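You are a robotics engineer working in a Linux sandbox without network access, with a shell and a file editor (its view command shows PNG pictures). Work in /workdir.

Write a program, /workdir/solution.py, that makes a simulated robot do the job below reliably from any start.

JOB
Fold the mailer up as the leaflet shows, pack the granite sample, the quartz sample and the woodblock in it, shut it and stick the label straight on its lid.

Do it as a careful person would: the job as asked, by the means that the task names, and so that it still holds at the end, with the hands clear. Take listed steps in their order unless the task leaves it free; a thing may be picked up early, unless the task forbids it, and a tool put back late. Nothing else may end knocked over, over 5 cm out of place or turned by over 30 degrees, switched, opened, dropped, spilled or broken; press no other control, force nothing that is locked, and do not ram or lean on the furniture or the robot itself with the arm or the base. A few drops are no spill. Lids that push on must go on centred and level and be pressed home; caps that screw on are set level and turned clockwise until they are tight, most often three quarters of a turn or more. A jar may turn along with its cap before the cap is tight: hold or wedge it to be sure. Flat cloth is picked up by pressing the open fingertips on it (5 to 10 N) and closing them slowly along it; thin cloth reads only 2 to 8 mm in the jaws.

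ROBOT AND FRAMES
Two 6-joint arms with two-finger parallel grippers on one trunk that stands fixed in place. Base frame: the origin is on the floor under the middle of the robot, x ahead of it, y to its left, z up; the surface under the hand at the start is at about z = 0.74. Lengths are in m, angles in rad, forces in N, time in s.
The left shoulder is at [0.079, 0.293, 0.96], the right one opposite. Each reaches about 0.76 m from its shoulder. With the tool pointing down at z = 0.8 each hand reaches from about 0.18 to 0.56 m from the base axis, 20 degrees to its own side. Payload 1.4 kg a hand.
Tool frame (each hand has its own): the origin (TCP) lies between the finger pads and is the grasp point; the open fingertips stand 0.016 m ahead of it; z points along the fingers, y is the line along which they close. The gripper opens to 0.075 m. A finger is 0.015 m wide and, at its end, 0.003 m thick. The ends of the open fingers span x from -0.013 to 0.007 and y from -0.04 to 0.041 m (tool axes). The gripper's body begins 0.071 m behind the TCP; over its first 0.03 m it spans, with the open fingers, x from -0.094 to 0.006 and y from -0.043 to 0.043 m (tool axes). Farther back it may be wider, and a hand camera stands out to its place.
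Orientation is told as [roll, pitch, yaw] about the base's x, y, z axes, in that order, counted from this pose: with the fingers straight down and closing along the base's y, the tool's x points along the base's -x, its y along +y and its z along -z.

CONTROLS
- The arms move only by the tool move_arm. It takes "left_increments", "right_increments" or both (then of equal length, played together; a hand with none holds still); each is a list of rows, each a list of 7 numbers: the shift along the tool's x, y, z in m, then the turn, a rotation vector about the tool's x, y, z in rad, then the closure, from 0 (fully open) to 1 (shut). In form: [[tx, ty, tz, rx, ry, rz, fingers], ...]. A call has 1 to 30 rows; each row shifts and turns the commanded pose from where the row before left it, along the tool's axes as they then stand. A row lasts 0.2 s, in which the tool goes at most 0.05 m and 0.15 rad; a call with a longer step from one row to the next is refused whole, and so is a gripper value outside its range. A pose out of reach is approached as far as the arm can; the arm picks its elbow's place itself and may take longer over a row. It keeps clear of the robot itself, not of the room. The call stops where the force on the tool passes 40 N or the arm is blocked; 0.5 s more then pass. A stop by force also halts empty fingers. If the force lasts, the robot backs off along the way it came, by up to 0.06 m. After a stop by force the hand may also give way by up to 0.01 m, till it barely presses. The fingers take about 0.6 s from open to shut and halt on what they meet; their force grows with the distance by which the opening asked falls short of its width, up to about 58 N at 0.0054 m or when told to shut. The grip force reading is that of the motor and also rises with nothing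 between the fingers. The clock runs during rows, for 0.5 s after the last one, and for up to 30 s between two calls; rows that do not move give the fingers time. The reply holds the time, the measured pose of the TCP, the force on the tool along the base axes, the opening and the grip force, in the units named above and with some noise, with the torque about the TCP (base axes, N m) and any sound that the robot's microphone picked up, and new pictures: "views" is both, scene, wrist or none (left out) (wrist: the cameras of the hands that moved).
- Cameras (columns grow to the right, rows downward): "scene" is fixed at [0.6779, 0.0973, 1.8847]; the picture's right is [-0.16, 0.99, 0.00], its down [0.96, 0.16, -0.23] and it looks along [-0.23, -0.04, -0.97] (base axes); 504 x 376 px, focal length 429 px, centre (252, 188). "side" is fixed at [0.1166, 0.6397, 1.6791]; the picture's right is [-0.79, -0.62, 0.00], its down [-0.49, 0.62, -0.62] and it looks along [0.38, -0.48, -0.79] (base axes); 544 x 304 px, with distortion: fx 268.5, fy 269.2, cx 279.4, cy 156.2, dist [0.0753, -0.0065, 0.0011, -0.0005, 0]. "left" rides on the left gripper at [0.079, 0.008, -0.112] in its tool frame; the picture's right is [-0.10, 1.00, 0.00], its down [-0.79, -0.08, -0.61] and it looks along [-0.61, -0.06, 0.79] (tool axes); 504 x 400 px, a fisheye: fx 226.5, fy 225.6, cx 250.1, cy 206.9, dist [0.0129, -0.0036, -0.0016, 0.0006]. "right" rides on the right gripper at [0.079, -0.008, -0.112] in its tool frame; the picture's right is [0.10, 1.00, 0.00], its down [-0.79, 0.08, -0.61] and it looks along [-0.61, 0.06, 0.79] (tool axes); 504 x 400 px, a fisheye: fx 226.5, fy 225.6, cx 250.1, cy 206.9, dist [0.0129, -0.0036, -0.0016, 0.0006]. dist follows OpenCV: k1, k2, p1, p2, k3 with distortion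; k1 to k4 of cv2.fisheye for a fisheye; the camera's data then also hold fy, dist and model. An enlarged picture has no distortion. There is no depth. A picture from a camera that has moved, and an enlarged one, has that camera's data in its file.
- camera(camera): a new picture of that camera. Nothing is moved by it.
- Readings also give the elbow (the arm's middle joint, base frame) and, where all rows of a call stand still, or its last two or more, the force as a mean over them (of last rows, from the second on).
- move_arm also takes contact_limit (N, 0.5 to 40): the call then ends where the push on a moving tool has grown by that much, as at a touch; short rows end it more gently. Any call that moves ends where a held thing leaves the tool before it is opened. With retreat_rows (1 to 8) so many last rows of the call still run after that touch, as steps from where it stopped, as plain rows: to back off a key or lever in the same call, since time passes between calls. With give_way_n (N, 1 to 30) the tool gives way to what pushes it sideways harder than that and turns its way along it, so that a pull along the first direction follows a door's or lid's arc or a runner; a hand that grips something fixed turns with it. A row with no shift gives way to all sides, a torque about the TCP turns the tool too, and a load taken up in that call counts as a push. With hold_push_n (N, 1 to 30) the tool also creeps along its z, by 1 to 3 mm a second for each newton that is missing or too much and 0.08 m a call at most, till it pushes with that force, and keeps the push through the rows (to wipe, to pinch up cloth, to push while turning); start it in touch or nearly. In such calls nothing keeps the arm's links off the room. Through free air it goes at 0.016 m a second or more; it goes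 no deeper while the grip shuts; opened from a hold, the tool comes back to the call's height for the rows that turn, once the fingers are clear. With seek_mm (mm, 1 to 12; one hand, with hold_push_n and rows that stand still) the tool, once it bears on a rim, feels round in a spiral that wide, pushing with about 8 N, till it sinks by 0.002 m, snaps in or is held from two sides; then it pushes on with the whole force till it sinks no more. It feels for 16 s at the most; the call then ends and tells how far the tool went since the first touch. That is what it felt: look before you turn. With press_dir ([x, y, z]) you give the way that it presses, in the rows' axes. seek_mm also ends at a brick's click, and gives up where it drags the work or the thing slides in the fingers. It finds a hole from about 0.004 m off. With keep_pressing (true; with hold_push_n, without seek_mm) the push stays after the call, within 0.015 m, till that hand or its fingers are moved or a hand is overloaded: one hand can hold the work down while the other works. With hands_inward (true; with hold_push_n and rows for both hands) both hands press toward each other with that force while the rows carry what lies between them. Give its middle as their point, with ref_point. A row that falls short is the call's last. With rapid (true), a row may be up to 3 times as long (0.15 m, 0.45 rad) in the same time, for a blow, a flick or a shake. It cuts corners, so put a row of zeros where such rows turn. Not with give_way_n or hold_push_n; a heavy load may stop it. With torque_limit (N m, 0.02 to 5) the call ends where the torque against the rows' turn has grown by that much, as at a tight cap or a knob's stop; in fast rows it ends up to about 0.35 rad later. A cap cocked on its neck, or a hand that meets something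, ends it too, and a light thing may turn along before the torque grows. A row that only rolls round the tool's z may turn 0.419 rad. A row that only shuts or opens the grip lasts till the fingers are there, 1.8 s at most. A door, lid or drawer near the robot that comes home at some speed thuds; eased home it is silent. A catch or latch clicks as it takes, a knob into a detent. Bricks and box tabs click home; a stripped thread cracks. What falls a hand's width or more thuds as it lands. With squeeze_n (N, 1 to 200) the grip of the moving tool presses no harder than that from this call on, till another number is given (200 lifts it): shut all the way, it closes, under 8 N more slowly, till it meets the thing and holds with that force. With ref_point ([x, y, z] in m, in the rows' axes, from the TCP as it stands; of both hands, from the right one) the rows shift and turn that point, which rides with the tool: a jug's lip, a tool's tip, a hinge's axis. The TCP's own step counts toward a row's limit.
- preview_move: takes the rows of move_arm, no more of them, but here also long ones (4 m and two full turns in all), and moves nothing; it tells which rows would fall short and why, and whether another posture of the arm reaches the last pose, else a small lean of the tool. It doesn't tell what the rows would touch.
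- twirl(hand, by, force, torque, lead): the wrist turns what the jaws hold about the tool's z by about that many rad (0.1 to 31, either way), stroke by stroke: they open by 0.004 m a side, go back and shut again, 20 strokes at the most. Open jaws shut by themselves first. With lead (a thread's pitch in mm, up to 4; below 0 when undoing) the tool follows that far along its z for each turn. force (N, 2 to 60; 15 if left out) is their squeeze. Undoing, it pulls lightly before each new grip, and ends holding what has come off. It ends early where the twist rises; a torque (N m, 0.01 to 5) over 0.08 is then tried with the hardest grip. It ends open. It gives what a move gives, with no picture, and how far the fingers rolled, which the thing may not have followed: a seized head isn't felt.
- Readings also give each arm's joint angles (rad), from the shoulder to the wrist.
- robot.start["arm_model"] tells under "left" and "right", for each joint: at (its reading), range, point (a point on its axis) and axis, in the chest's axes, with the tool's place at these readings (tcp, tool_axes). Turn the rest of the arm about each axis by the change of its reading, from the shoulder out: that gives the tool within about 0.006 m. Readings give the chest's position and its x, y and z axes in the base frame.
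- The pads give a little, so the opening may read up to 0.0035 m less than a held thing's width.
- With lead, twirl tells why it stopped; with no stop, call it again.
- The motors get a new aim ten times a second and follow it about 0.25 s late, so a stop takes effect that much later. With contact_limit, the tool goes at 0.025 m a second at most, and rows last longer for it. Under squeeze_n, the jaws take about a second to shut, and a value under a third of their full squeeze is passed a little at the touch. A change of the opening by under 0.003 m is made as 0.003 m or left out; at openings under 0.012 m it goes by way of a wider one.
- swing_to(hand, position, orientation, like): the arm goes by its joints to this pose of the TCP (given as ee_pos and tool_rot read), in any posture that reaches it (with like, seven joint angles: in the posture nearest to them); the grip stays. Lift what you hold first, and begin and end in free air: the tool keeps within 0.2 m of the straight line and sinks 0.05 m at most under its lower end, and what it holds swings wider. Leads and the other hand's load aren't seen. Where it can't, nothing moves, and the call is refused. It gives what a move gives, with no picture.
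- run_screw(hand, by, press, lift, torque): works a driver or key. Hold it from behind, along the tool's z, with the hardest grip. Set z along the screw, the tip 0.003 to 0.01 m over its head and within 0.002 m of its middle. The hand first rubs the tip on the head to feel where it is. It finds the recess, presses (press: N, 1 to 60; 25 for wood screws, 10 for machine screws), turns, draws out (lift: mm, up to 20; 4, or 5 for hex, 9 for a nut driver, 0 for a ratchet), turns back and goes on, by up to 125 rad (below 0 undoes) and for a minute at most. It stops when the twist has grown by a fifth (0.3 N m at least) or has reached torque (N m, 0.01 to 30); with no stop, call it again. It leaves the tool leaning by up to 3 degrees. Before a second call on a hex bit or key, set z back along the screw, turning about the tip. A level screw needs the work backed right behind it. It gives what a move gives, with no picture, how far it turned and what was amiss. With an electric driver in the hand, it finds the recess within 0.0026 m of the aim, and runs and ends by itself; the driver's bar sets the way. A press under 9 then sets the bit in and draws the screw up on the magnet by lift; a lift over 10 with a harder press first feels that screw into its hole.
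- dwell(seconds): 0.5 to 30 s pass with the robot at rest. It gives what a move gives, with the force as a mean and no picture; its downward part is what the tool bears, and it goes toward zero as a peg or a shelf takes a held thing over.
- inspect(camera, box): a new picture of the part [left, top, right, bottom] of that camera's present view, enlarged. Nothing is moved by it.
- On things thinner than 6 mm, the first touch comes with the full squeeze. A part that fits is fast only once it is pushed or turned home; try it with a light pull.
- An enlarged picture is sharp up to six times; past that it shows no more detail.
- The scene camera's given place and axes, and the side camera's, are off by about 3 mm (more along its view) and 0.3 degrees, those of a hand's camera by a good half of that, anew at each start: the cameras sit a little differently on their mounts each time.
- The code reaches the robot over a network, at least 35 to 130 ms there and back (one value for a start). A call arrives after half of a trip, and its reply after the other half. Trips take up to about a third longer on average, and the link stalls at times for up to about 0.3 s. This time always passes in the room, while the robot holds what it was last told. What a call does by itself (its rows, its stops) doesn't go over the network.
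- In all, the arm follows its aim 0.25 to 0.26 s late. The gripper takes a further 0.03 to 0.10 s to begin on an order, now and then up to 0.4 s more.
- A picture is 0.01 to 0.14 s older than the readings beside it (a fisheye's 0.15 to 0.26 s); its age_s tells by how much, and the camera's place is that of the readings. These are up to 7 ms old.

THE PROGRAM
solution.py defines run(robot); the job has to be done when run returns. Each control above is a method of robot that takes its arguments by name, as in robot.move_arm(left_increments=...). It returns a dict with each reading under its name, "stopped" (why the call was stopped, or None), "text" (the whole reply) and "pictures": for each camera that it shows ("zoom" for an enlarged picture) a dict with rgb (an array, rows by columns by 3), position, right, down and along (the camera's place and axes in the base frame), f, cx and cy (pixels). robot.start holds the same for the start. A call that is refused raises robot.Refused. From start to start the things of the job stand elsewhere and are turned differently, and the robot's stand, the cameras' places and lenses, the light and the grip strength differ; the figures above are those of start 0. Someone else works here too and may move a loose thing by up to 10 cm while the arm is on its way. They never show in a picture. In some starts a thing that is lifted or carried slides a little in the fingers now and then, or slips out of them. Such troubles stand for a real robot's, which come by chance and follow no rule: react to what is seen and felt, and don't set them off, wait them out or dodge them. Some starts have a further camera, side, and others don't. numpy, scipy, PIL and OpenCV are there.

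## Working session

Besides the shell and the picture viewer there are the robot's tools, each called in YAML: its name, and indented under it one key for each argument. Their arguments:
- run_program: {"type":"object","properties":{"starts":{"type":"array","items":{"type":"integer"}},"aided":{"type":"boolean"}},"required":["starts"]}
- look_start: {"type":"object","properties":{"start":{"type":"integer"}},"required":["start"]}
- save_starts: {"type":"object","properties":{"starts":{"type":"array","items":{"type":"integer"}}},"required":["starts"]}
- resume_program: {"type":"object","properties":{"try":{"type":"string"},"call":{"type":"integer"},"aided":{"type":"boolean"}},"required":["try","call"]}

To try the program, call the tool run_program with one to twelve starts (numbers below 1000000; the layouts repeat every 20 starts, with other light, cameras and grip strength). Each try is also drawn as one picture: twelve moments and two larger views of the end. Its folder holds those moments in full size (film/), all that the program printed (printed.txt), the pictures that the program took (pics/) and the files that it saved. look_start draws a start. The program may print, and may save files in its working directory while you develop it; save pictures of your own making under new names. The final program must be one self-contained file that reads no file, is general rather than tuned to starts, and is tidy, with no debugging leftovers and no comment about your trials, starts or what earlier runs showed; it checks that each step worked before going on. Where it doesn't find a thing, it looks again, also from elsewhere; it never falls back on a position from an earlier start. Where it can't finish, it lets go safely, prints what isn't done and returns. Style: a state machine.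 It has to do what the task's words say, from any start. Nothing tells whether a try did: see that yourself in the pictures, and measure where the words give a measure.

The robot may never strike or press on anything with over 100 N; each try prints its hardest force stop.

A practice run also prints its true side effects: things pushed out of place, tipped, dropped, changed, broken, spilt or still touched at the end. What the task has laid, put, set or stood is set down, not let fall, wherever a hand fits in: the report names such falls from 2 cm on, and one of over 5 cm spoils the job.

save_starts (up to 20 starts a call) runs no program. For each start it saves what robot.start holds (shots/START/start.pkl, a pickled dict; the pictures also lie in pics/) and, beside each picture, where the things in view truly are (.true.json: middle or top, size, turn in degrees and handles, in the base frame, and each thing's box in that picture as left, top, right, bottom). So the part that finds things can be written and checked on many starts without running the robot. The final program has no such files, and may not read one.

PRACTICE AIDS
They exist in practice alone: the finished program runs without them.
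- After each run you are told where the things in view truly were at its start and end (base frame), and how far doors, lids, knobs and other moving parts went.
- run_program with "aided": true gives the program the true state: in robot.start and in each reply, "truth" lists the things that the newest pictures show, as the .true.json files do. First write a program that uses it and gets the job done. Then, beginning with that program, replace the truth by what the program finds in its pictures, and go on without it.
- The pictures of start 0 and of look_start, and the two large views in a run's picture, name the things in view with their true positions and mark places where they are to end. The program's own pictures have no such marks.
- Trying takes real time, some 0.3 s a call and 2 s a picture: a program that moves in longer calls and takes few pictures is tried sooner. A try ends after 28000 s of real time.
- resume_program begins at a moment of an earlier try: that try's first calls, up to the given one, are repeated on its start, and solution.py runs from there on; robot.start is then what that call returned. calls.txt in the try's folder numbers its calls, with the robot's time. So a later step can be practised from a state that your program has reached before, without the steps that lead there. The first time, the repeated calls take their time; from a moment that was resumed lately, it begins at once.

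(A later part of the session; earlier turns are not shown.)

```bash
cd /workdir && cat src/g_work.py
```

```text
BERTHS = (-52, 0, 52)
LIKELY = {**dict.fromkeys(NAMES, (0, 20, 50, 88)), "lid": (0, 11, 35, 66, 91)}
OTHER = {"left": "right", "right": "left"}
SHOULDER = {hand: np.array([0.06, 0.3 * s, 0.96]) for hand, s in SIDE.items()}


def misplacement(mailer, goal):
    """How far the mailer is from a pose, in units of 8 mm and 3 degrees."""
    return max(abs(wrap(goal.yaw - mailer.yaw)) / 0.05, np.linalg.norm((goal.p - mailer.p)[:2]) / 0.008)


class Flap:
    """A panel that turns about its crease, from `out` toward `up`; all in the mailer's frame (mm, degrees, N)."""

    def __init__(self, crease, out, length, up=(0, 0, 1)):
        self.crease, self.out, self.up = np.array(crease, float), np.array(out, float), np.array(up, float)
        self.length = length

    def along(self, angle):
        c, s = cos_sin(angle)
        return self.out * c + self.up * s

    def at(self, angle, radius, behind=0.0):
        return self.crease + self.along(angle) * radius - self.along(angle + 90) * behind

    def push(self, angle, inward, onward):
        return self.along(angle + 90) * onward - self.along(angle) * inward


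def hand_up(pose):
    """The way from the fingertips to the wrist in the mailer's frame."""
    return -(rot(EZ, math.pi / 2) @ tool(*pose))[:, 2]


def blend(x, marks, values):
    return np.array([np.interp(x, marks, column) for column in zip(*values)])


def sweep(first, last, step):
    return np.linspace(first, last, math.ceil(abs(last - first) / step) + 1)


def land(u, v, z=CARD, push=4.0, over=110.0, **aim):
    """The way down onto a level surface, ending with a push on it."""
    return [dict(at=(u, v, over), push=(0, 0, 0), **aim), dict(at=(u, v, z + 14)), dict(at=(u, v, z - 1), pace=4),
            dict(push=(0, 0, -push))]


class Bench:
    """Moves and looks in the mailer's own frame.

    Ways are written for the right hand as the one that acts and the left as its helper, in mm, degrees and N,
    with the tool as (heading, tilt, lean) and a heading of 0 toward the lid. For the left hand they are mirrored."""

    def __init__(self, robot):
        self.rig = Rig(robot)
        self.arms = self.rig.arms
        self.mailer = self.station = None
        self.hand = "right"
        self.in_work, self.doubtful = (), ()
        self.blocks, self.berths = [], list(BERTHS)
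        self.clicks_before = {}

    def to_base(self, point):
        flip, out = np.array([-SIDE[self.hand], 1, 1]), dict(point)
        if "at" in point:
            out["at"] = self.mailer.at(*flip * point["at"])
        if "push" in point:
            out["push"] = self.mailer.R @ (flip * point["push"])
        if "tool" in point:
            R = point["tool"] if np.ndim(point["tool"]) == 2 else tool(*point["tool"])
            mirror = np.diag([1, flip[0], 1])
            out["tool"] = self.mailer.R @ rot(EZ, math.pi / 2) @ mirror @ R @ mirror
        for key, factor in (("pad", int(flip[0])), ("gap", MM), ("pace", MM)):
            if key in point:
                out[key] = point[key] * factor
        return out

    def ways(self, act, helper):
        return {hand: [self.to_base(p) for p in way]
                for hand, way in ((self.hand, act), (OTHER[self.hand], helper)) if way}

    def work(self, act=(), helper=(), rest=0, **options):
        self.rig.go(self.ways(act, helper), rest, **options)

    def place_of(self, hand):
        """Where a hand's fingertips are, as the ways name places."""
        return (self.arms[hand].tip - self.mailer.p) @ self.mailer.R / MM * (-SIDE[self.hand], 1, 1)

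    def aim_of(self, hand):
        return (self.arms[hand].aim["at"] - self.mailer.p) @ self.mailer.R / MM * (-SIDE[self.hand], 1, 1)

    def lift_off(self, hand, height=110.0, gap=8.0):
        """The way straight up from wherever the hand is. The jaws part first, as card can wedge between shut ones."""
        u, v, z = self.aim_of(hand)
        return [dict(push=(0, 0, 0)), dict(gap=max(gap, self.arms[hand].aim["gap"] / MM), rows=2), dict(at=(u, v, max(z, height)))]

    def pressing(self, hand):
        return np.any(self.arms[hand].aim["push"])

    def require_grip(self, hand, what):
        if self.arms[hand].width < 0.0008:
            raise Trouble(f"{what} is not in the jaws")

    def press_on(self, hand, spot, push, pose):
        """Sets a hand's shut fingertips down on a narrow spot; what it misses from just above is made up for."""
        role, spot = "act" if hand == self.hand else "helper", np.array(spot, float)
        over = dict(at=(*spot[:2], max(self.aim_of(hand)[2], spot[2] + 15)), tool=pose, gap=0, pad=0, push=(0, 0, 0))
        self.work(**{role: [over, dict(at=spot + (0, 0, 10), pace=15)]}, rest=2)
        spot -= (self.place_of(hand) - self.aim_of(hand)) * (1, 1, 0)
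        self.work(**{role: [dict(at=spot - (0, 0, 1), pace=4), dict(push=(0, 0, -push), rows=3)]}, rest=2)

    def park(self, *hands):
        """Takes hands up and back to their own sides, out of the scene camera's way."""
        ways = {}
        for hand in hands:
            at = self.arms[hand].aim["at"]
            ways[hand] = [dict(push=NO_PUSH), dict(at=np.r_[at[:2], max(at[2], 0.88)], pace=0.04),
                          dict(at=np.array([0.21, 0.46 * SIDE[hand], 0.93]), tool=tool(40 * SIDE[hand]), pad=0, pace=0.04)]
        self.rig.go(ways)

    def match(self, view, expect):
        """The mailer as it best fits a view, with these guesses for its panels' angles, and how well it does."""
        doubt = np.diag([0.008, 0.008, 0.001, 0.003, 0.003, 0.04]) ** 2

        def fit(guess, handicap):
            seen, _, agreeing = fit_mailer(view, guess, doubt, dict.fromkeys(expect, 8.0))
            return agreeing - gainsaying(view, seen) - handicap, seen, guess

        guesses = itertools.product(*map(np.atleast_1d, expect.values()))
        fits = [fit(self.mailer.folded(dict(zip(expect, angles))), 10 * (k > 0)) for k, angles in enumerate(guesses)]
        likeliest = sorted(fits, key=merit_of)[-6:]
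        if likeliest[-1][0] < 150:
            fits += [fit(search_near(view, guess), 25) for _, _, guess in likeliest]
        return max(fits, key=merit_of)[:2]

    def observe(self, hand=None, expect=None):
        """Finds the mailer anew, and the angles of the panels that `expect` has guesses for, the likeliest first.

        Where the hand's camera does not make it out, the other hand's and the scene camera are asked."""
        doubts = {name: self.mailer.angles[name] for name in self.doubtful}
        expect = {**{name: (now, *(a for a in LIKELY[name] if abs(a - now) > 9)) for name, now in doubts.items()}, **(expect or {})}
        for camera in (hand, OTHER[hand], None) if hand else (None,):
            view = self.rig.look(camera) if camera else self.rig.overview(self.mailer.at(0, 47, 0))
            agreeing, seen = self.match(view, expect)
            if agreeing >= 40:
                self.mailer = Mailer(seen.p, rot(EZ, seen.yaw), seen.angles)
                return agreeing
        raise Trouble("the mailer is not to be made out")

    def glance(self, expect):
        """The angles of some panels as the acting hand sees them from close by; the mailer's place is left as it is."""
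        return self.match(self.rig.look(self.hand), expect)[1].angles

    def angle(self, part):
        """How far a panel is folded; of a pair, the one on the acting hand's side."""
        return self.mailer.angles[part if part in PANELS else f"{self.hand} {part}"]

    def require(self, name, least):
        if self.mailer.angles[name] < least:
            raise Trouble(f"the {name} panel is folded by {self.mailer.angles[name]:.0f} degrees only")
```

```bash
cd /workdir && cat src/j_lid.py src/l_run.py src/i_pack.py
```

```text
COVER = Flap((0, 59, 64.5), (0, 0, 1), 114.4, (0, -1, 0))


class Closing(Packing):
    """The states that bend the lid's flaps and shut it."""

    def twist_wing(self):
        """Pushed from behind, a wing takes the lid along; so it is gripped from above and twisted forward first."""
        flap = Flap(COVER.at(self.angle("lid"), 70) + (92, 0, 0), (1, 0, 0), 54.5, (0, -1, 0))

        def grip(angle, out=0.0):
            pose = 90 - angle, 40, 0
            return dict(at=flap.at(angle, 31) + out * hand_up(pose), tool=pose)

        start = self.angle("wing")
        self.work([dict(at=(200, 0, 180), tool=(60, 35, 0), gap=50, pad=0), grip(start, 55), dict(grip(start), pace=15),
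                   dict(gap=0, rows=4)], rest=2, squeeze_n=200)
        self.note("gripped")
        self.require_grip(self.hand, "the wing")
        self.work([grip(a) for a in sweep(start, 105, 6)], rest=2)
        self.note("twisted", (self.hand, "side"))
        self.work([grip(a) for a in sweep(105, 57, 7)] + [dict(gap=30, rows=3), grip(57, 55)], rest=1)
        self.note("wing let go")
        self.mailer = self.mailer.folded({self.hand + " wing": 53})

    def push_wing(self):
        """The shut fingertips come from the side and swing the wing on until it nearly meets the lid."""
        flap = Flap(COVER.at(self.angle("lid"), 55) + (92, 0, 0), (1, 0, 0), 54.5, (0, -1, 0))

        def finger(a, force=1.7):
            at = flap.at(a, 42, np.interp(a, (0, 70), (8, 3))) - (0, 4 * cos_sin(a)[0] * bool(force), 0)
            return dict(at=at, push=flap.push(a, 0, force),
                        tool=blend(a, (0, 60, 110, 165), [(0, 4, 60), (0, 12, 58), (0, 40, 45), (0, 58, 20)]))

        start = self.angle("wing") - 30
        first = finger(start, 0)
        self.work([dict(first, at=first["at"] + (60, -20, 25), gap=0, pad=0), dict(at=first["at"] + (40, 0, 0)), first])
        self.work([finger(a) for a in sweep(start + 20, 162, 9)], rest=2)
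        self.note("wing")
        if np.linalg.norm(self.place_of(self.hand) - self.aim_of(self.hand)) > 14:
            raise Trouble(f"the {self.hand} wing does not bend over")
        self.rig.wait(8)
        self.work([finger(a, 0) for a in sweep(162, 75, 22)] + [dict(at=(150, -10, 135))], rest=2)
        self.note("wing bent", (self.hand, "side"))
        self.mailer = self.mailer.folded({self.hand + " wing": 95})

    def wings(self):
        """Bends one wing."""
        self.hand = "left" if self.mailer.angles["left wing"] < 80 else "right"
        self.in_work = "lid", self.hand + " wing"
        self.steady()
        if self.angle("wing") < 38:
            self.twist_wing()
        self.push_wing()
        if self.hand == "right":
            return "tuck"
        self.work(helper=self.let_go_of_front())
        return "wings"

    @staticmethod
    def tuck_flap(lid, u=0.0):
        """The tuck flap for a lid shut by so many degrees; its angle counts from upright."""
        return Flap(COVER.at(lid, COVER.length) + (u, 0, 0), (0, 0, 1), 57.6, (0, -1, 0))

    def tuck(self):
        """The tuck flap is taken by its corner and cranked over."""
        self.hand, self.in_work = "right", ("lid", "tuck")
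        if self.angle("tuck") > 35:
            return "shut"
        self.steady()
        leaning, start = self.angle("lid"), max(self.angle("tuck"), 0)

        def grip(angle, out=0.0, force=0.0):
            lid = np.interp(angle, (start, 40, 105), (leaning, 0, -27))
            pose = rot(EY, -math.radians(lid + angle)) @ tool(90, 48)
            at = self.tuck_flap(lid, 46).at(lid + angle, 32) - out * rot(EZ, math.pi / 2) @ pose[:, 2]
            return dict(at=at, tool=pose, push=(0, force * (1.2 - lid / 20), 0))

        self.work([dict(at=(170, 20, 200), tool=(60, 45, 0)), dict(grip(start, 60), gap=70, pad=0), dict(grip(start), pace=15),
                   dict(gap=0, rows=4)], rest=2, squeeze_n=200)
        self.note("gripped", (self.hand, "side"))
        self.require_grip(self.hand, "the tuck flap")
        self.work([grip(a, force=1) for a in sweep(start, 105, 6)], rest=1)
        self.note("cranked", (self.hand, "side"))
        if np.linalg.norm(self.place_of(self.hand) - self.aim_of(self.hand)) > 28:
            raise Trouble("the tuck flap does not bend over")
        self.rig.wait(10)
        self.work([grip(a) for a in sweep(105, 60, 8)] + [dict(gap=30, rows=3), grip(60, 60)], rest=1)
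        self.note("tuck bent", (self.hand, "side"))
        self.mailer = self.mailer.folded({"lid": -5, "tuck": 59})
        return "shut"

    def astride(self, lid, tuck, gap=46, bending=2.6, closing=0.0, further=0.0):
        """The waypoint with one fingertip on the tuck flap and the other finger behind the lid."""
        flap, swing = self.tuck_flap(lid, 40), np.interp(lid, (5, 60), (-4, 28))
        radius = np.interp(lid, (10, 50, 70), (45, 43, 34)) + further
        return dict(at=flap.at(lid + tuck, radius, 1.5) + (0, 0, 3), tool=rot(EY, -math.radians(swing)) @ tool(90, 42), gap=gap, pad=1,
                    push=flap.push(lid + tuck, 0, bending) + COVER.push(lid, 0, closing), rows=3)

    def give_up_lid(self, why):
        """Lets the lid come back and takes the hand out of its way."""
        self.work([dict(push=(0, 0, 0), gap=72, rows=3), dict(at=(40, min(self.aim_of(self.hand)[1] + 20, 10), 240), pace=15)])
        raise Trouble(why)

    def bend_tuck_in(self, lid, tuck):
        """The fingertip lands on the tuck flap and pushes it down; the lid gives way a little meanwhile."""
        first = self.astride(lid, tuck, 68, 0, further=3)
        self.work([dict(first, at=first["at"] + (0, 0, 22))], rest=2)
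        miss = (self.place_of(self.hand) - self.aim_of(self.hand)) * (0, 1, 0)
        self.note("over", (self.hand, "side"))
        way = [first, self.astride(lid + 6, tuck + 13, 68, 2.2, further=3), self.astride(lid + 5, max(90, tuck + 25), 66, further=2),
               self.astride(lid + 4, 102, 64, further=1), self.astride(lid + 3, 114, 62)]
        self.work([dict(point, at=point["at"] - miss) for point in way], rest=2)
        bent = self.glance({"lid": (lid + 4, lid + 19), "tuck": (114, 85, 55)})["tuck"]
        self.note("pushed %.0f" % bent, (self.hand, "side"))
        if bent < 78 and self.place_of(self.hand)[2] > self.aim_of(self.hand)[2] + 8:
            self.give_up_lid("the fingertip has slid off the tuck flap")

    def draw_lid_down(self, start):
        """The jaws draw the lid down until the tuck flap is inside, pulling the harder the more they trail."""
        extra = 0.0
        for lid in (start + 8, *(a for a in (17, 26, 35, 44, 52, 59, 65, 70) if a > start + 12)):
            closing = np.interp(lid - max(start, 0), (10, 20, 35, 45), (1.6, 2.4, 3.0, 3.6)) + extra
            self.work([self.astride(lid, np.interp(lid, (35, 52, 62, 72), (109, 113, 113, 108)), closing=closing)], rest=1)
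            self.note("pushed %d %.1f" % (lid, closing), (self.hand, "side") if lid in (35, 59, 70) else None)
            lag = self.aim_of(self.hand) - self.place_of(self.hand)
            extra = np.clip(extra + 0.09 * lag @ COVER.along(lid + 70), -1, 2.5)
        if lag[2] < -11:
            self.give_up_lid("the tuck flap has come down on the front wall")

    def shut(self):
        """One fingertip keeps the tuck flap bent in while the other draws the lid down, and then presses it home."""
        self.hand, self.in_work = "right", ("lid", "tuck")
        cover = Flap(COVER.crease + (40, 0, 0), COVER.out, COVER.length, COVER.up)
        self.work([dict(at=(130, -10, 235), tool=(70, 45, 0))], self.let_go_of_front() if self.pressing("left") else (), rest=2)
        self.observe(self.hand, {"lid": (self.angle("lid"), 15, 30, 55), "tuck": 60})
        if self.angle("lid") > 45:
            raise Trouble("the lid hangs too low for its flap to be tucked in")
        self.bend_tuck_in(self.angle("lid"), self.angle("tuck"))
        self.draw_lid_down(self.angle("lid"))
        self.work([dict(at=cover.at(75, 88, 4.5), tool=rot(EY, -0.2) @ tool(90, 40), pad=-1, push=(0, -1, -3), rows=3),
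                   dict(at=cover.at(81, 93, 4.5), tool=(90, 36, 0), gap=50, rows=3)], rest=1)
        self.note("opened", (self.hand, "side"))
        self.work([dict(at=cover.at(90, 95, 3), pace=5, push=(0, 0, -4)), dict(push=(0, 0, -8), rows=2)], rest=2)
        self.note("pressed", (self.hand, "side"))
        self.work(self.lift_off("right", 130) + [dict(at=(130, -50, 130), tool=(60, 25, 0))], rest=2)
        self.mailer = self.mailer.folded({"tuck": 88})
        self.observe(self.hand, {"lid": (91, 65)})
        self.note("shut", ("side", "scene"))
        self.require("lid", 84)
        return "take_label"


ATTEMPTS = 4
FALL_BACK = {"calibrate": "survey", "clear": "plan", "to_middle": "plan", "raise_front": "start_front",
             "front_wall": "start_front", "first_side": "back_wall", "lay_label": "take_label"}


class Job(Labelling):
    """The state machine. Each state is a method that returns the next one's name, or raises Trouble."""

    def run(self, state="survey"):
        failures = Counter()
        while state:
            try:
                state = self.step(state)
            except Trouble as trouble:
                failures[state] += 1
                print(f"{state}: {trouble}")
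                self.recover()
                if failures[state] == ATTEMPTS:
                    print(f"Not done: the job stops at the step {state}.")
                    return
                state = FALL_BACK.get(state, state)

    def step(self, state):
        following = getattr(self, state)()
        self.in_work = self.doubtful = ()
        return following

    def recover(self):
        """Lets go, takes the hands away and looks at what has become of the mailer."""
        for _ in range(ATTEMPTS):
            try:
                self.rig.move({hand: [dict(push=NO_PUSH, rows=3), dict(gap=min(arm.width + 0.012, OPEN), rows=2),
                                      dict(gap=OPEN if arm.width > 0.0008 else 0.012, rows=4)]
                               for hand, arm in self.arms.items()}, squeeze_n=200)
                self.rig.move({hand: [dict(at=np.r_[arm.tip[:2], max(arm.tip[2], TABLE + 0.14)], pace=0.012)]
                               for hand, arm in self.arms.items()})
                self.park(*SIDE)
                self.heed_clicks()
                self.doubtful = self.in_work
                if self.mailer:
                    self.observe()
                if self.station and self.angle("back") < 10 and misplacement(self.mailer, self.station) > 2:
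                    self.place(self.station)
                return
            except Trouble as trouble:
                print(f"letting go: {trouble}")


def run(robot):
    Job(robot).run()


class Packing(Folding):
    """The states that put the samples into the tray."""

    def pick(self, hand, block):
        """Takes a block up from the table. Returns the hand's tilt and how high above the table its tips were."""
        arm, boxes = self.arms[hand], self.in_the_way(block, self.mailer)
        self.hover(hand, block, 0.045, tool(*self.grasp_for(block, boxes)[1:]), OPEN)
        block = self.sight_block(hand, block)
        _, heading, tilt = self.grasp_for(block, boxes)
        miss = arm.tip - arm.aim["at"]
        self.rig.go({hand: [dict(at=np.r_[block[:2], TABLE + 0.04] - miss, tool=tool(heading, tilt)),
                            dict(at=np.r_[block[:2], TABLE + 0.008] - miss, pace=0.008), dict(rows=1),
                            dict(gap=0.03, rows=4)]}, rest=2, squeeze_n=200)
        self.note("gripped")
        if not 0.035 < arm.width < 0.044:
            raise Trouble("the sample is not in the jaws")
        return tilt, (arm.tip[2] - TABLE) / MM

    def stow(self, berth, tilt, height):
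        """Sets the held block down on the tray's floor."""
        arm, lean = self.arms[self.hand], -7 * np.sign(berth)
        weight = (0, 0, 1.0)
        self.rig.go({self.hand: [dict(at=np.r_[arm.tip[:2], TABLE + 0.1], pace=0.02, push=EZ)]}, carrying=True)
        self.work([dict(at=(215, -20, 100), tool=(0, tilt, 0), push=weight, pace=22),
                   dict(at=(berth, -8, 100), tool=(0, tilt, lean), pace=22)], rest=2, carrying=True)
        self.observe(self.hand)
        self.work([dict(at=(berth, 2, 45), pace=15)], rest=2, carrying=True)
        spot = np.array([berth, 2, CARD + height]) - (self.place_of(self.hand) - self.aim_of(self.hand)) * (1, 1, 0)
        self.work([dict(at=spot, pace=6), dict(push=(0, 0, -2), rows=2)], rest=1, carrying=True)
        self.note("set down")
        if arm.width < 0.012:
            raise Trouble("the sample has slipped out of the jaws")
        self.work([dict(gap=47, push=(0, 0, 0), rows=2), dict(rows=2), dict(at=(*spot[:2], 30), pace=10), dict(at=(berth, -10, 110)), dict(at=(190, -40, 130))])
        self.note("stowed")

    def put_back(self, source):
        """Sets a block that is still in the jaws down where it was taken."""
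        arm = self.arms[self.hand]
        if arm.width > 0.012 and arm.aim["gap"] < arm.width - 0.003:
            self.rig.move({self.hand: [dict(at=np.r_[arm.tip[:2], TABLE + 0.11], pace=0.015, push=EZ),
                                       dict(at=np.r_[source["at"][:2], TABLE + 0.11], tool=source["tool"], pace=0.02),
                                       dict(at=source["at"] + 0.02 * EZ), dict(source, pace=0.004)]}, rest=2, carrying=True)

    def look_in_tray(self):
        """Counts the samples in the tray, and keeps the berths that are most free for those that are still outside."""
        self.hand = "right"
        self.work([dict(at=(150, -50, 130), tool=(85, 12, 0), gap=0, pad=0), dict(at=(-35, -15, 115))], rest=2)
        view, (u, v) = self.rig.look(self.hand), np.meshgrid(np.arange(-92, 93), np.arange(-52, 53))
        self.work([dict(at=(150, -50, 130))])
        tops = self.mailer.p + np.stack([u * MM, v * MM, np.full(u.shape, CARD * MM + BLOCK[2])], -1) @ self.mailer.R.T
        covered = view.read(view.tone, view.project(tops)) < 0.96
        self.note("covered %.2f" % (covered.sum() / 2880))
        if covered.sum() * MM ** 2 < (len(BERTHS) - len(self.blocks) - 0.65) * BLOCK[0] * BLOCK[1]:
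            raise Trouble("a sample is neither on the table nor in the tray")
        self.berths = sorted(sorted(BERTHS, key=lambda berth: covered[np.abs(u - berth) < 26].sum())[:len(self.blocks)])

    def pack(self):
        """Packs one sample, the one that is easiest to take."""
        if self.berths:
            self.take_stock()
        if len(self.blocks) < len(self.berths) or not self.blocks:
            self.look_in_tray()
        if not self.blocks:
            return "wings"
        merits = [self.grasp_for(block, self.in_the_way(block, self.mailer))[0] for block in self.blocks]
        block = self.blocks[np.argmax(merits)]
        self.hand = self.hand_for(block)
        if max(merits) < 0.003:
            _, block, goal = max(map(self.better_place, self.blocks), key=merit_of)
            if goal is None:
                raise Trouble("there is no room to take a sample")
            self.drag(block, goal)
            return "pack"
        berth = self.berths[0 if self.hand == "left" else -1]
        grasp, source = self.pick(self.hand, block), self.arms[self.hand].aim
        try:
            self.stow(berth * -SIDE[self.hand], *grasp)
        except Trouble:
            self.put_back(source)
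            raise
        self.berths.remove(berth)
        self.blocks = self.others(block)
        return "pack"
```

```bash
cd /workdir && cat src/g_x_arrange.py
```

```text
STRAIGHT = -math.pi / 2
RIM = RIM_PLACE[::7] * MM


def room_taken(marks, widths):
    """Points (m) all over the room that the hands take low beside the mailer, which is so wide (mm) at these v."""
    return np.array([(u, v) for v in sweep(marks[0], marks[-1], 10)
                     for u in np.linspace(-1, 1, 17) * np.interp(v, marks, widths)]) * MM


ROOM_TO_BEND = room_taken((-140, -50, -40, 75, 80, 160), (215, 205, 283, 307, 212, 219))
ROOM_TO_FOLD = room_taken((-140, -50, -40, 20, 30, 140), (145, 145, 235, 235, 150, 150))
ROOM_TO_PRY = room_taken((-30, 30), (262, 262))


def laid_out(points, mailer):
    return mailer.p[:2] + points @ mailer.R[:2, :2].T


def hub_of(mailer):
    """The pose of the flat blank's middle."""
    return np.r_[mailer.at(0, 47, 0)[:2], mailer.yaw]


def around_hub(hub, angles=None):
    return Mailer.lying(*(hub[:2] - rot(EZ, hub[2])[:2, 1] * 47 * MM), hub[2], angles)


class Arranging(Bench):
    """The states that find everything and bring the blank to where it can be folded. Each returns the next one's name."""

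    def survey(self):
        self.mailer = next(filter(None, map(search_blank, self.views())), None)
        if self.mailer is None:
            raise Trouble("the blank is not to be seen")
        return "calibrate"

    def calibrate(self):
        scene, shots = self.look_over(self.mailer.at(0, 47, 0), 0.33)[1], []
        for hand, s in SIDE.items():
            x, y, _ = self.mailer.at(0, 47, 0) - SHOULDER[hand]
            bearing = np.clip(-s * math.degrees(math.atan2(y, x)), 0, 42)
            for swing, heading, tilt, lean, far, z in (
                    (-10, -40, 10, 0, 0.32, 0.84), (0, -15, 30, -20, 0.46, 0.81), (5, 15, 10, 18, 0.38, 0.80),
                    (-10, 60, 30, 0, 0.41, 0.81), (16, 60, 8, -15, 0.35, 0.80), (0, 10, 20, 0, 0.33, 0.84)):
                out = np.array(cos_sin(-s * (bearing + swing))) * min(far, math.hypot(x, y) + 0.04)
                pose = tool(-s * (bearing + swing + heading), tilt, -s * lean)
                self.rig.go({hand: [dict(at=np.r_[SHOULDER[hand][:2] + out, z], tool=pose, gap=0.0)]}, rest=2)
                shots.append((hand, *self.rig.snap(hand)))
            self.park(hand)
        self.mailer, used = self.rig.calibrate(shots, scene, self.mailer)
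        if used < 3:
            raise Trouble("the hand cameras do not find the blank")
        self.edge, before = near_edge(self.rig.place_scene(self.rig.scene)), self.mailer
        self.observe()
        if misplacement(self.mailer, before) > 1.5:
            raise Trouble("the blank has been moved meanwhile")
        return "plan"

    def look_over(self, around=None, half=0.3):
        """The scene with both arms swung aside, and an enlarged part of it if a place is given."""
        self.park(*SIDE)
        self.rig.go({hand: [dict(at=np.array([0.12, 0.52 * s, 0.93]), tool=tool(72 * s))] for hand, s in SIDE.items()}, rest=1)
        views = [self.rig.overview()] + ([] if around is None else [self.rig.overview(around, half)])
        self.park(*SIDE)
        return views

    def views(self):
        """Pictures of the table, as many as are asked for: the scene with the arms in two places, then the hands' own."""
        yield self.look_over()[0]
        yield self.rig.overview()
        for y, (hand, s) in itertools.product((0.33, 0.05), SIDE.items()):
            self.rig.go({hand: [dict(at=np.array([0.3, y * s, 0.98]), tool=tool(0, 5), gap=0.0)]}, rest=2)
            view = self.rig.look(hand)
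            self.park(hand)
            yield view

    def take_stock(self):
        """Finds the feeder, the samples that are still outside, and the free part of the table."""
        for_label, for_blocks, for_table = itertools.tee(self.views(), 3)
        self.label = next((fit_label(view, label)[0] for view in for_label if (label := search_label(view)) is not None), None)
        if self.label is None:
            raise Trouble("the label is not to be seen")
        self.feeder, self.blocks = feeder_boxes(self.label), []
        while len(self.blocks) < len(self.berths) and (view := next(for_blocks, None)):
            for block in search_blocks(view, strangeness(view, self.mailer, self.feeder), self.edge, len(self.berths)):
                if len(self.others(block)) == len(self.blocks) < len(self.berths):
                    self.blocks.append(block)
        view = next(for_table)
        taken = bulky(table_map(view, strangeness(view, self.mailer, self.feeder), LOW, HIGH, CELL))
        taken[:round((self.edge + 0.05 - LOW[0]) / CELL)] = False
        taken[:round((0.1 - LOW[0]) / CELL)] = True
        self.taken = taken
        self.ground = Ground(taken, [box.corners for box in self.feeder])

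    def best_place(self, points, xs, ys, turns=(0,)):
        """The mailer's pose nearest to the handiest one at which these points stay clear of everything fixed."""
        def cost(x, y, turn):
            room = self.ground.room(laid_out(points, Mailer.lying(x, y, STRAIGHT + turn))).min()
            return 30 * max(0.02 - room, 0) + abs(y - 0.05) + 2 * abs(x - xs[0]) + 0.5 * abs(turn)

        x, y, turn = min(itertools.product(xs, ys, turns), key=lambda pose: cost(*pose))
        return Mailer.lying(x, y, STRAIGHT + turn)

    def route(self, goal):
        """The poses, one for each stroke, by which the blank gets to the goal clear of everything fixed."""
        start, end, options = hub_of(self.mailer), hub_of(goal), []
        for turn in wrap(end[2] - start[2]) + np.array([0, -2, 2]) * math.pi:
            if abs(turn) < 4.2:
                last = np.r_[end[:2], start[2] + turn]
                options += [[start, last]] + [
                    [start, *(np.array([x, y, start[2] + share * turn]) for share in shares), last]
                    for x in np.arange(self.edge + 0.14, 0.51, 0.02) for y in np.arange(-0.1, 0.26, 0.02)
                    for shares in ((0,), (0.5,), (1,), (0, 1))]

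        def strokes(legs):
            return np.concatenate([legs[:1]] + [np.linspace(a, b, 1 + math.ceil(max(
                abs(b[2] - a[2]) / 0.56, np.linalg.norm(b[:2] - a[:2]) / 0.13, 0.1)))[1:] for a, b in zip(legs, legs[1:])])

        def cost(hubs):
            fine = np.linspace(hubs[:-1], hubs[1:], 6)[1:].reshape(-1, 3)
            spots = (fine[:, 0] + 1j * fine[:, 1])[:, None] + np.exp(1j * fine[:, 2:]) * ((RIM - (0, 47 * MM)) @ (1, 1j))
            room = self.ground.room(np.stack([spots.real, spots.imag], -1)).min(1)
            overhang = np.maximum(self.edge - 0.05 - spots.real.min(1), 0)
            return (10 * np.maximum(0.02 - room, 0) + overhang).sum() + 0.1 * len(hubs) + np.abs(np.diff(hubs[:, :2], axis=0)).sum()

        return [around_hub(hub) for hub in min(map(strokes, options), key=cost)[1:]]

    def plan(self):
        """Chooses where the walls and ears are bent, where all the rest is done, and the way there."""
        self.observe()
        self.take_stock()
        if len(self.blocks) < len(self.berths):
            raise Trouble("a sample is not to be seen")
        lanes = np.arange(0, 0.095, 0.01)
        self.last_place = self.best_place(np.r_[RIM, ROOM_TO_FOLD], [0.395], lanes)
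        depths = [self.edge + 0.11 if 0.11 < x - self.edge < 0.14 else x for x in (0.395, 0.382, 0.37)]
        self.middle_place = self.best_place(np.r_[RIM, ROOM_TO_BEND], depths, np.arange(0, 0.165, 0.01), (0, -0.07, -0.14))
        if self.middle_place.p[1] <= lanes[-1] and abs(self.middle_place.yaw - STRAIGHT) < 0.01 and self.middle_place.p[0] > 0.38:
            self.last_place = self.middle_place
        self.strokes = self.route(self.middle_place)
        passed = [self.mailer, *self.strokes, self.last_place]
        outlines = [laid_out(RIM, around_hub(hub_of(a) + t * np.r_[hub_of(b)[:2] - hub_of(a)[:2], wrap(b.yaw - a.yaw)]))
                    for a, b in zip(passed, passed[1:]) for t in np.linspace(0, 1, 7)]
        self.zone = Ground(np.zeros_like(self.taken), outlines + [laid_out(ROOM_TO_PRY, self.middle_place)])
        return "clear"

    def clear(self):
        """Slides one sample out of the blank's and the hands' way."""
        in_way = [b for b in self.blocks if self.zone.room(Box(b, BLOCK).corners).min() < 0.006]
        _, block, goal = max((self.better_place(block, self.zone) for block in in_way), key=merit_of, default=(0, None, None))
        if goal is None:
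            return "to_middle"
        self.drag(block, goal)
        self.take_stock()
        return "clear"

    def in_the_way(self, block, tray=None):
        """The table and all that stands on it, but for this block."""
        boxes = [Box((0.6, 0, 0), (0.9, 2, 0.1), TABLE - 0.115), *self.feeder] + [Box(b, BLOCK) for b in self.others(block)]
        if tray:
            boxes += [Box((*tray.p[:2], tray.yaw), (0.21, 0.124, 0.068)),
                      Box((*tray.at(0, 59, 0)[:2], tray.yaw), (0.296, 0.024, 0.176), TABLE + 0.062)]
        return boxes

    def others(self, block):
        return [b for b in self.blocks if np.linalg.norm(b[:2] - block[:2]) > 0.03]

    @staticmethod
    def hand_for(block):
        return "left" if block[1] > 0.05 else "right"

    def grasp_for(self, block, boxes):
        """The best way to take a block by its long sides: its merit, the heading and the tilt."""
        arm, options = self.arms[self.hand_for(block)], []
        for heading in math.degrees(block[2]) + np.array([0, 180]):
            for tilt in (30, 37):
                aims = [dict(at=np.r_[block[:2], TABLE + z], tool=tool(heading, tilt), pad=0, gap=0.07) for z in (0.007, 0.05, 0.1)]
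                options.append((min(0.02, *(arm.leeway(aim, boxes) for aim in aims)) - tilt * 1e-4, heading, tilt))
        return max(options)

    def better_place(self, block, zone=None):
        """Where a block can be slid to so that it is out of the zone and easy to take: merit, the block, the place."""
        panels = [p + RIM_PLACE[RIM_PANEL == n] @ R[:, :2].T * MM for n, (R, p) in enumerate(self.mailer.frames().values())]
        ground = Ground(self.taken, [box.corners for box in self.feeder] + [Box(b, BLOCK).corners for b in self.others(block)]
                        + [points for points in panels if points[:, 2].min() < TABLE + 0.03])
        rim, boxes = Box(block, BLOCK).corners[::2], self.in_the_way(block, self.last_place)
        rim = np.r_[rim, (rim + rim[[1, 3, 0, 2]]) / 2]
        best = (-np.inf, block, None)
        for bearing, far in itertools.product(range(0, 360, 15), np.arange(0.03, 0.25, 0.03)):
            shift = np.array([*cos_sin(bearing), 0]) * far
            room = ground.room(rim + np.outer(np.linspace(0, 1, 9), shift)[:, None]).min(1)
            free = min(room[-1] - 0.012, (rim + shift)[:, 0].min() - self.edge - 0.012, room.min() - min(room[0] - 0.003, 0.008),
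                       zone.room(rim + shift).min() - 0.018 if zone else 1)
            if free >= 0 and 0.2 < np.linalg.norm((block + shift - SHOULDER[self.hand_for(block)])[:2]) < 0.56:
                merit = max(self.grasp_for(block + shift, boxes)[0], -0.03) - 0.04 * far + 0.2 * min(room[-1], 0.04)
                best = max(best, (merit, block, block + shift), key=merit_of)
        return best

    def hover(self, hand, spot, height, pose, gap):
        arm = self.arms[hand]
        self.rig.go({hand: [dict(at=np.r_[arm.aim["at"][:2], max(arm.aim["at"][2], TABLE + 0.11)], push=NO_PUSH),
                            dict(at=np.r_[spot[:2], TABLE + 0.11], tool=pose, gap=gap, pad=0),
                            dict(at=np.r_[spot[:2], TABLE + height])]}, rest=2)

    def sight_block(self, hand, block):
        """The block as the hand's camera finds it from above."""
        view = self.rig.look(hand)
        seen, clearness = fit_box(view, strangeness(view, self.mailer, self.feeder), block, BLOCK)
        if clearness < 0.5 or np.linalg.norm(seen[:2] - block[:2]) > 0.025:
            raise Trouble("the sample no longer lies where it was")
        return seen

    def drag(self, block, goal):
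        """Slides a block with the fingertips pressed on its top."""
        hand, boxes = self.hand_for(block), self.in_the_way(block, self.mailer if self.mailer.angles["back"] > 45 else None)
        spots = [np.r_[p[:2], TABLE + z] for p in np.linspace(block, goal, 4) for z in (0.02, 0.1)]
        x, y, _ = (block + goal) / 2 - SHOULDER[hand]

        def merit(swing, tilt):
            pose = tool(math.degrees(math.atan2(y, x)) + swing, tilt)
            room = min(self.arms[hand].leeway(dict(at=at, tool=pose, pad=0, gap=0), boxes) for at in spots)
            return min(room, 0.02) - 1e-4 * tilt - 3e-5 * abs(swing)

        swing, tilt = max(itertools.product((0, -30, 30, -60, 60), (8, 18, 27, 35, 42)), key=lambda pose: merit(*pose))
        self.hover(hand, block, 0.05, tool(math.degrees(math.atan2(y, x)) + swing, tilt), 0.0)
        start = self.sight_block(hand, block)
        count = math.ceil(np.linalg.norm(goal[:2] - start[:2]) / 0.01)
        self.slide({hand: np.linspace(*(np.r_[p[:2], TABLE + BLOCK[2] + 0.002] for p in (start, goal)), count + 1)})

    def slide(self, paths, press=5.0):
        """Sets fingertips down at the starts of their paths and draws them along; what they lag is made up for."""
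        self.rig.go({hand: [dict(at=path[0] + 0.014 * EZ)] for hand, path in paths.items()}, rest=2)
        ways = {}
        for hand, path in paths.items():
            miss = (self.arms[hand].tip - self.arms[hand].aim["at"]) * (1, 1, 0)
            ways[hand] = [dict(at=path[0] - miss, pace=0.004), dict(push=-press * EZ, rows=2)]
            for before, at in zip(path, path[1:]):
                step = at - before
                ways[hand].append(dict(at=at, push=0.55 * press * step / (np.linalg.norm(step) + 0.002) - press * EZ))
        for _ in range(3):
            going = self.rig.move(ways, rest=1)
            short = {hand: (path[-1] - self.arms[hand].tip) * (1, 1, 0) for hand, path in paths.items()}
            if not going or max(map(np.linalg.norm, short.values())) < 0.004:
                break
            ways = {hand: [dict(at=self.arms[hand].aim["at"] + 1.3 * short[hand], rows=2)] for hand in paths}
        self.note("slid")
        self.rig.go({hand: [dict(at=np.r_[self.arms[hand].tip[:2], path[-1][2]], push=NO_PUSH, rows=2),
                            dict(at=np.r_[self.arms[hand].tip[:2], TABLE + 0.1])] for hand, path in paths.items()}, rest=1)

    def stroke_grips(self, poses):
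        """For each hand, the path of a spot on the mailer through these poses and the tool's axes for pressing on it."""
        spots, stances = [(48, 15)], [(0, 8), (20, 8), (20, 0)]
        if self.mailer.angles["right outer"] < 20:
            spots = [(62, 5), (140, 20), (70, 90), (65, 190), (0, 200)]
            stances = [(15, 0), (45, 0), (75, 0), (0, 15), (20, 15)]
        if self.mailer.angles["front"] < 5:
            spots += [(70, -90), (0, -85)]
        paths = [np.array([pose.at(s * u, v, CARD + 1) for pose in poses]) for u, v in spots for s in (-1, 1)]
        options = {hand: [] for hand in SIDE}
        raised = [points[points[:, 2] > TABLE + 0.02] for points in (
            pose.carried(np.r_[FACE_PANEL, RIM_PANEL], np.r_[FACE_PLACE, RIM_PLACE])[0] for pose in (poses[0], poses[-1]))]
        for (hand, arm), path, (inward, lean) in itertools.product(self.arms.items(), paths, stances):
            far = np.linalg.norm((path - SHOULDER[hand])[:, :2], axis=1).max()
            pose = tool(-inward * SIDE[hand], np.interp(far, (0.36, 0.6), (5, 38)), -lean * SIDE[hand])
            aims = [dict(at=at, tool=pose, pad=0, gap=0) for at in path[[0, len(path) // 2, -1]]]
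            room = min(0.02, path[:, 0].min() - self.edge - 0.01, *(arm.leeway(aim, self.feeder) for aim in aims))
            bulks = [arm.bulk(aim) for aim in aims]
            for points, (centres, radii) in zip(raised, bulks[::2]):
                room = (cdist(points, centres) - radii - 0.01).min(initial=room)
            options[hand].append((room - 3e-5 * (inward + 3 * lean) - 0.01 * far, path, pose, bulks))

        def merit(left, right):
            apart = min((cdist(a, b) - ra[:, None] - rb).min() for (a, ra), (b, rb) in zip(left[3], right[3]))
            span = np.linalg.norm(left[1][0] - right[1][0])
            return min(left[0], right[0], 0.5 * (apart - 0.03), 0.3 * (span - 0.08)) + 0.2 * (left[0] + right[0])

        best = [sorted(found, key=merit_of)[-14:] for found in options.values()]
        return {hand: grip[1:3] for hand, grip in zip(SIDE, max(itertools.product(*best), key=lambda pair: merit(*pair)))}

    def stroke(self, goal):
        """Slides and turns the mailer to a pose close by, with a fingertip of each hand pressed on it.

        The fingertips creep on the card, so they go somewhat farther than the mailer is to."""
        start = hub_of(self.mailer)
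        step = np.r_[1.17 * (hub_of(goal) - start)[:2], 1.3 * wrap(goal.yaw - self.mailer.yaw)]
        count = math.ceil(max(abs(step[2]) / 0.05, np.linalg.norm(step[:2]) / 0.01, 3))
        poses = [around_hub(hub, self.mailer.angles) for hub in np.linspace(start, start + step, count + 1)]
        grips, ways = self.stroke_grips(poses), {}
        for hand, (path, pose) in grips.items():
            at = self.arms[hand].aim["at"]
            height = max(at[2], TABLE + 0.1)
            ways[hand] = [dict(at=np.r_[at[:2], height]), dict(at=np.r_[path[0][:2], height], gap=0.0, pad=0, tool=pose)]
        self.rig.go(ways, rest=2)
        self.observe("right")
        if misplacement(self.mailer, poses[0]) < 2.5:
            self.slide({hand: path for hand, (path, _) in grips.items()}, 11)
            self.mailer = goal.folded(self.mailer.angles)
            self.observe("right")

    def place(self, goal, leeway=1.0):
        """Strokes the mailer to a pose, to within so many times 8 mm and 3 degrees."""
        for _ in range(5):
            if misplacement(self.mailer, goal) < leeway:
                return
            self.stroke(goal)
        if misplacement(self.mailer, goal) > 2.4 * leeway:
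            raise Trouble("the mailer does not slide to its place")

    def to_middle(self):
        for goal in self.strokes[:-1]:
            self.place(goal, 4)
        self.place(self.middle_place)
        self.station = self.middle_place
        return "start_front"

    def to_last_place(self):
        self.station = self.last_place
        self.place(self.station, 1.6)
        return "nudge_front"
```

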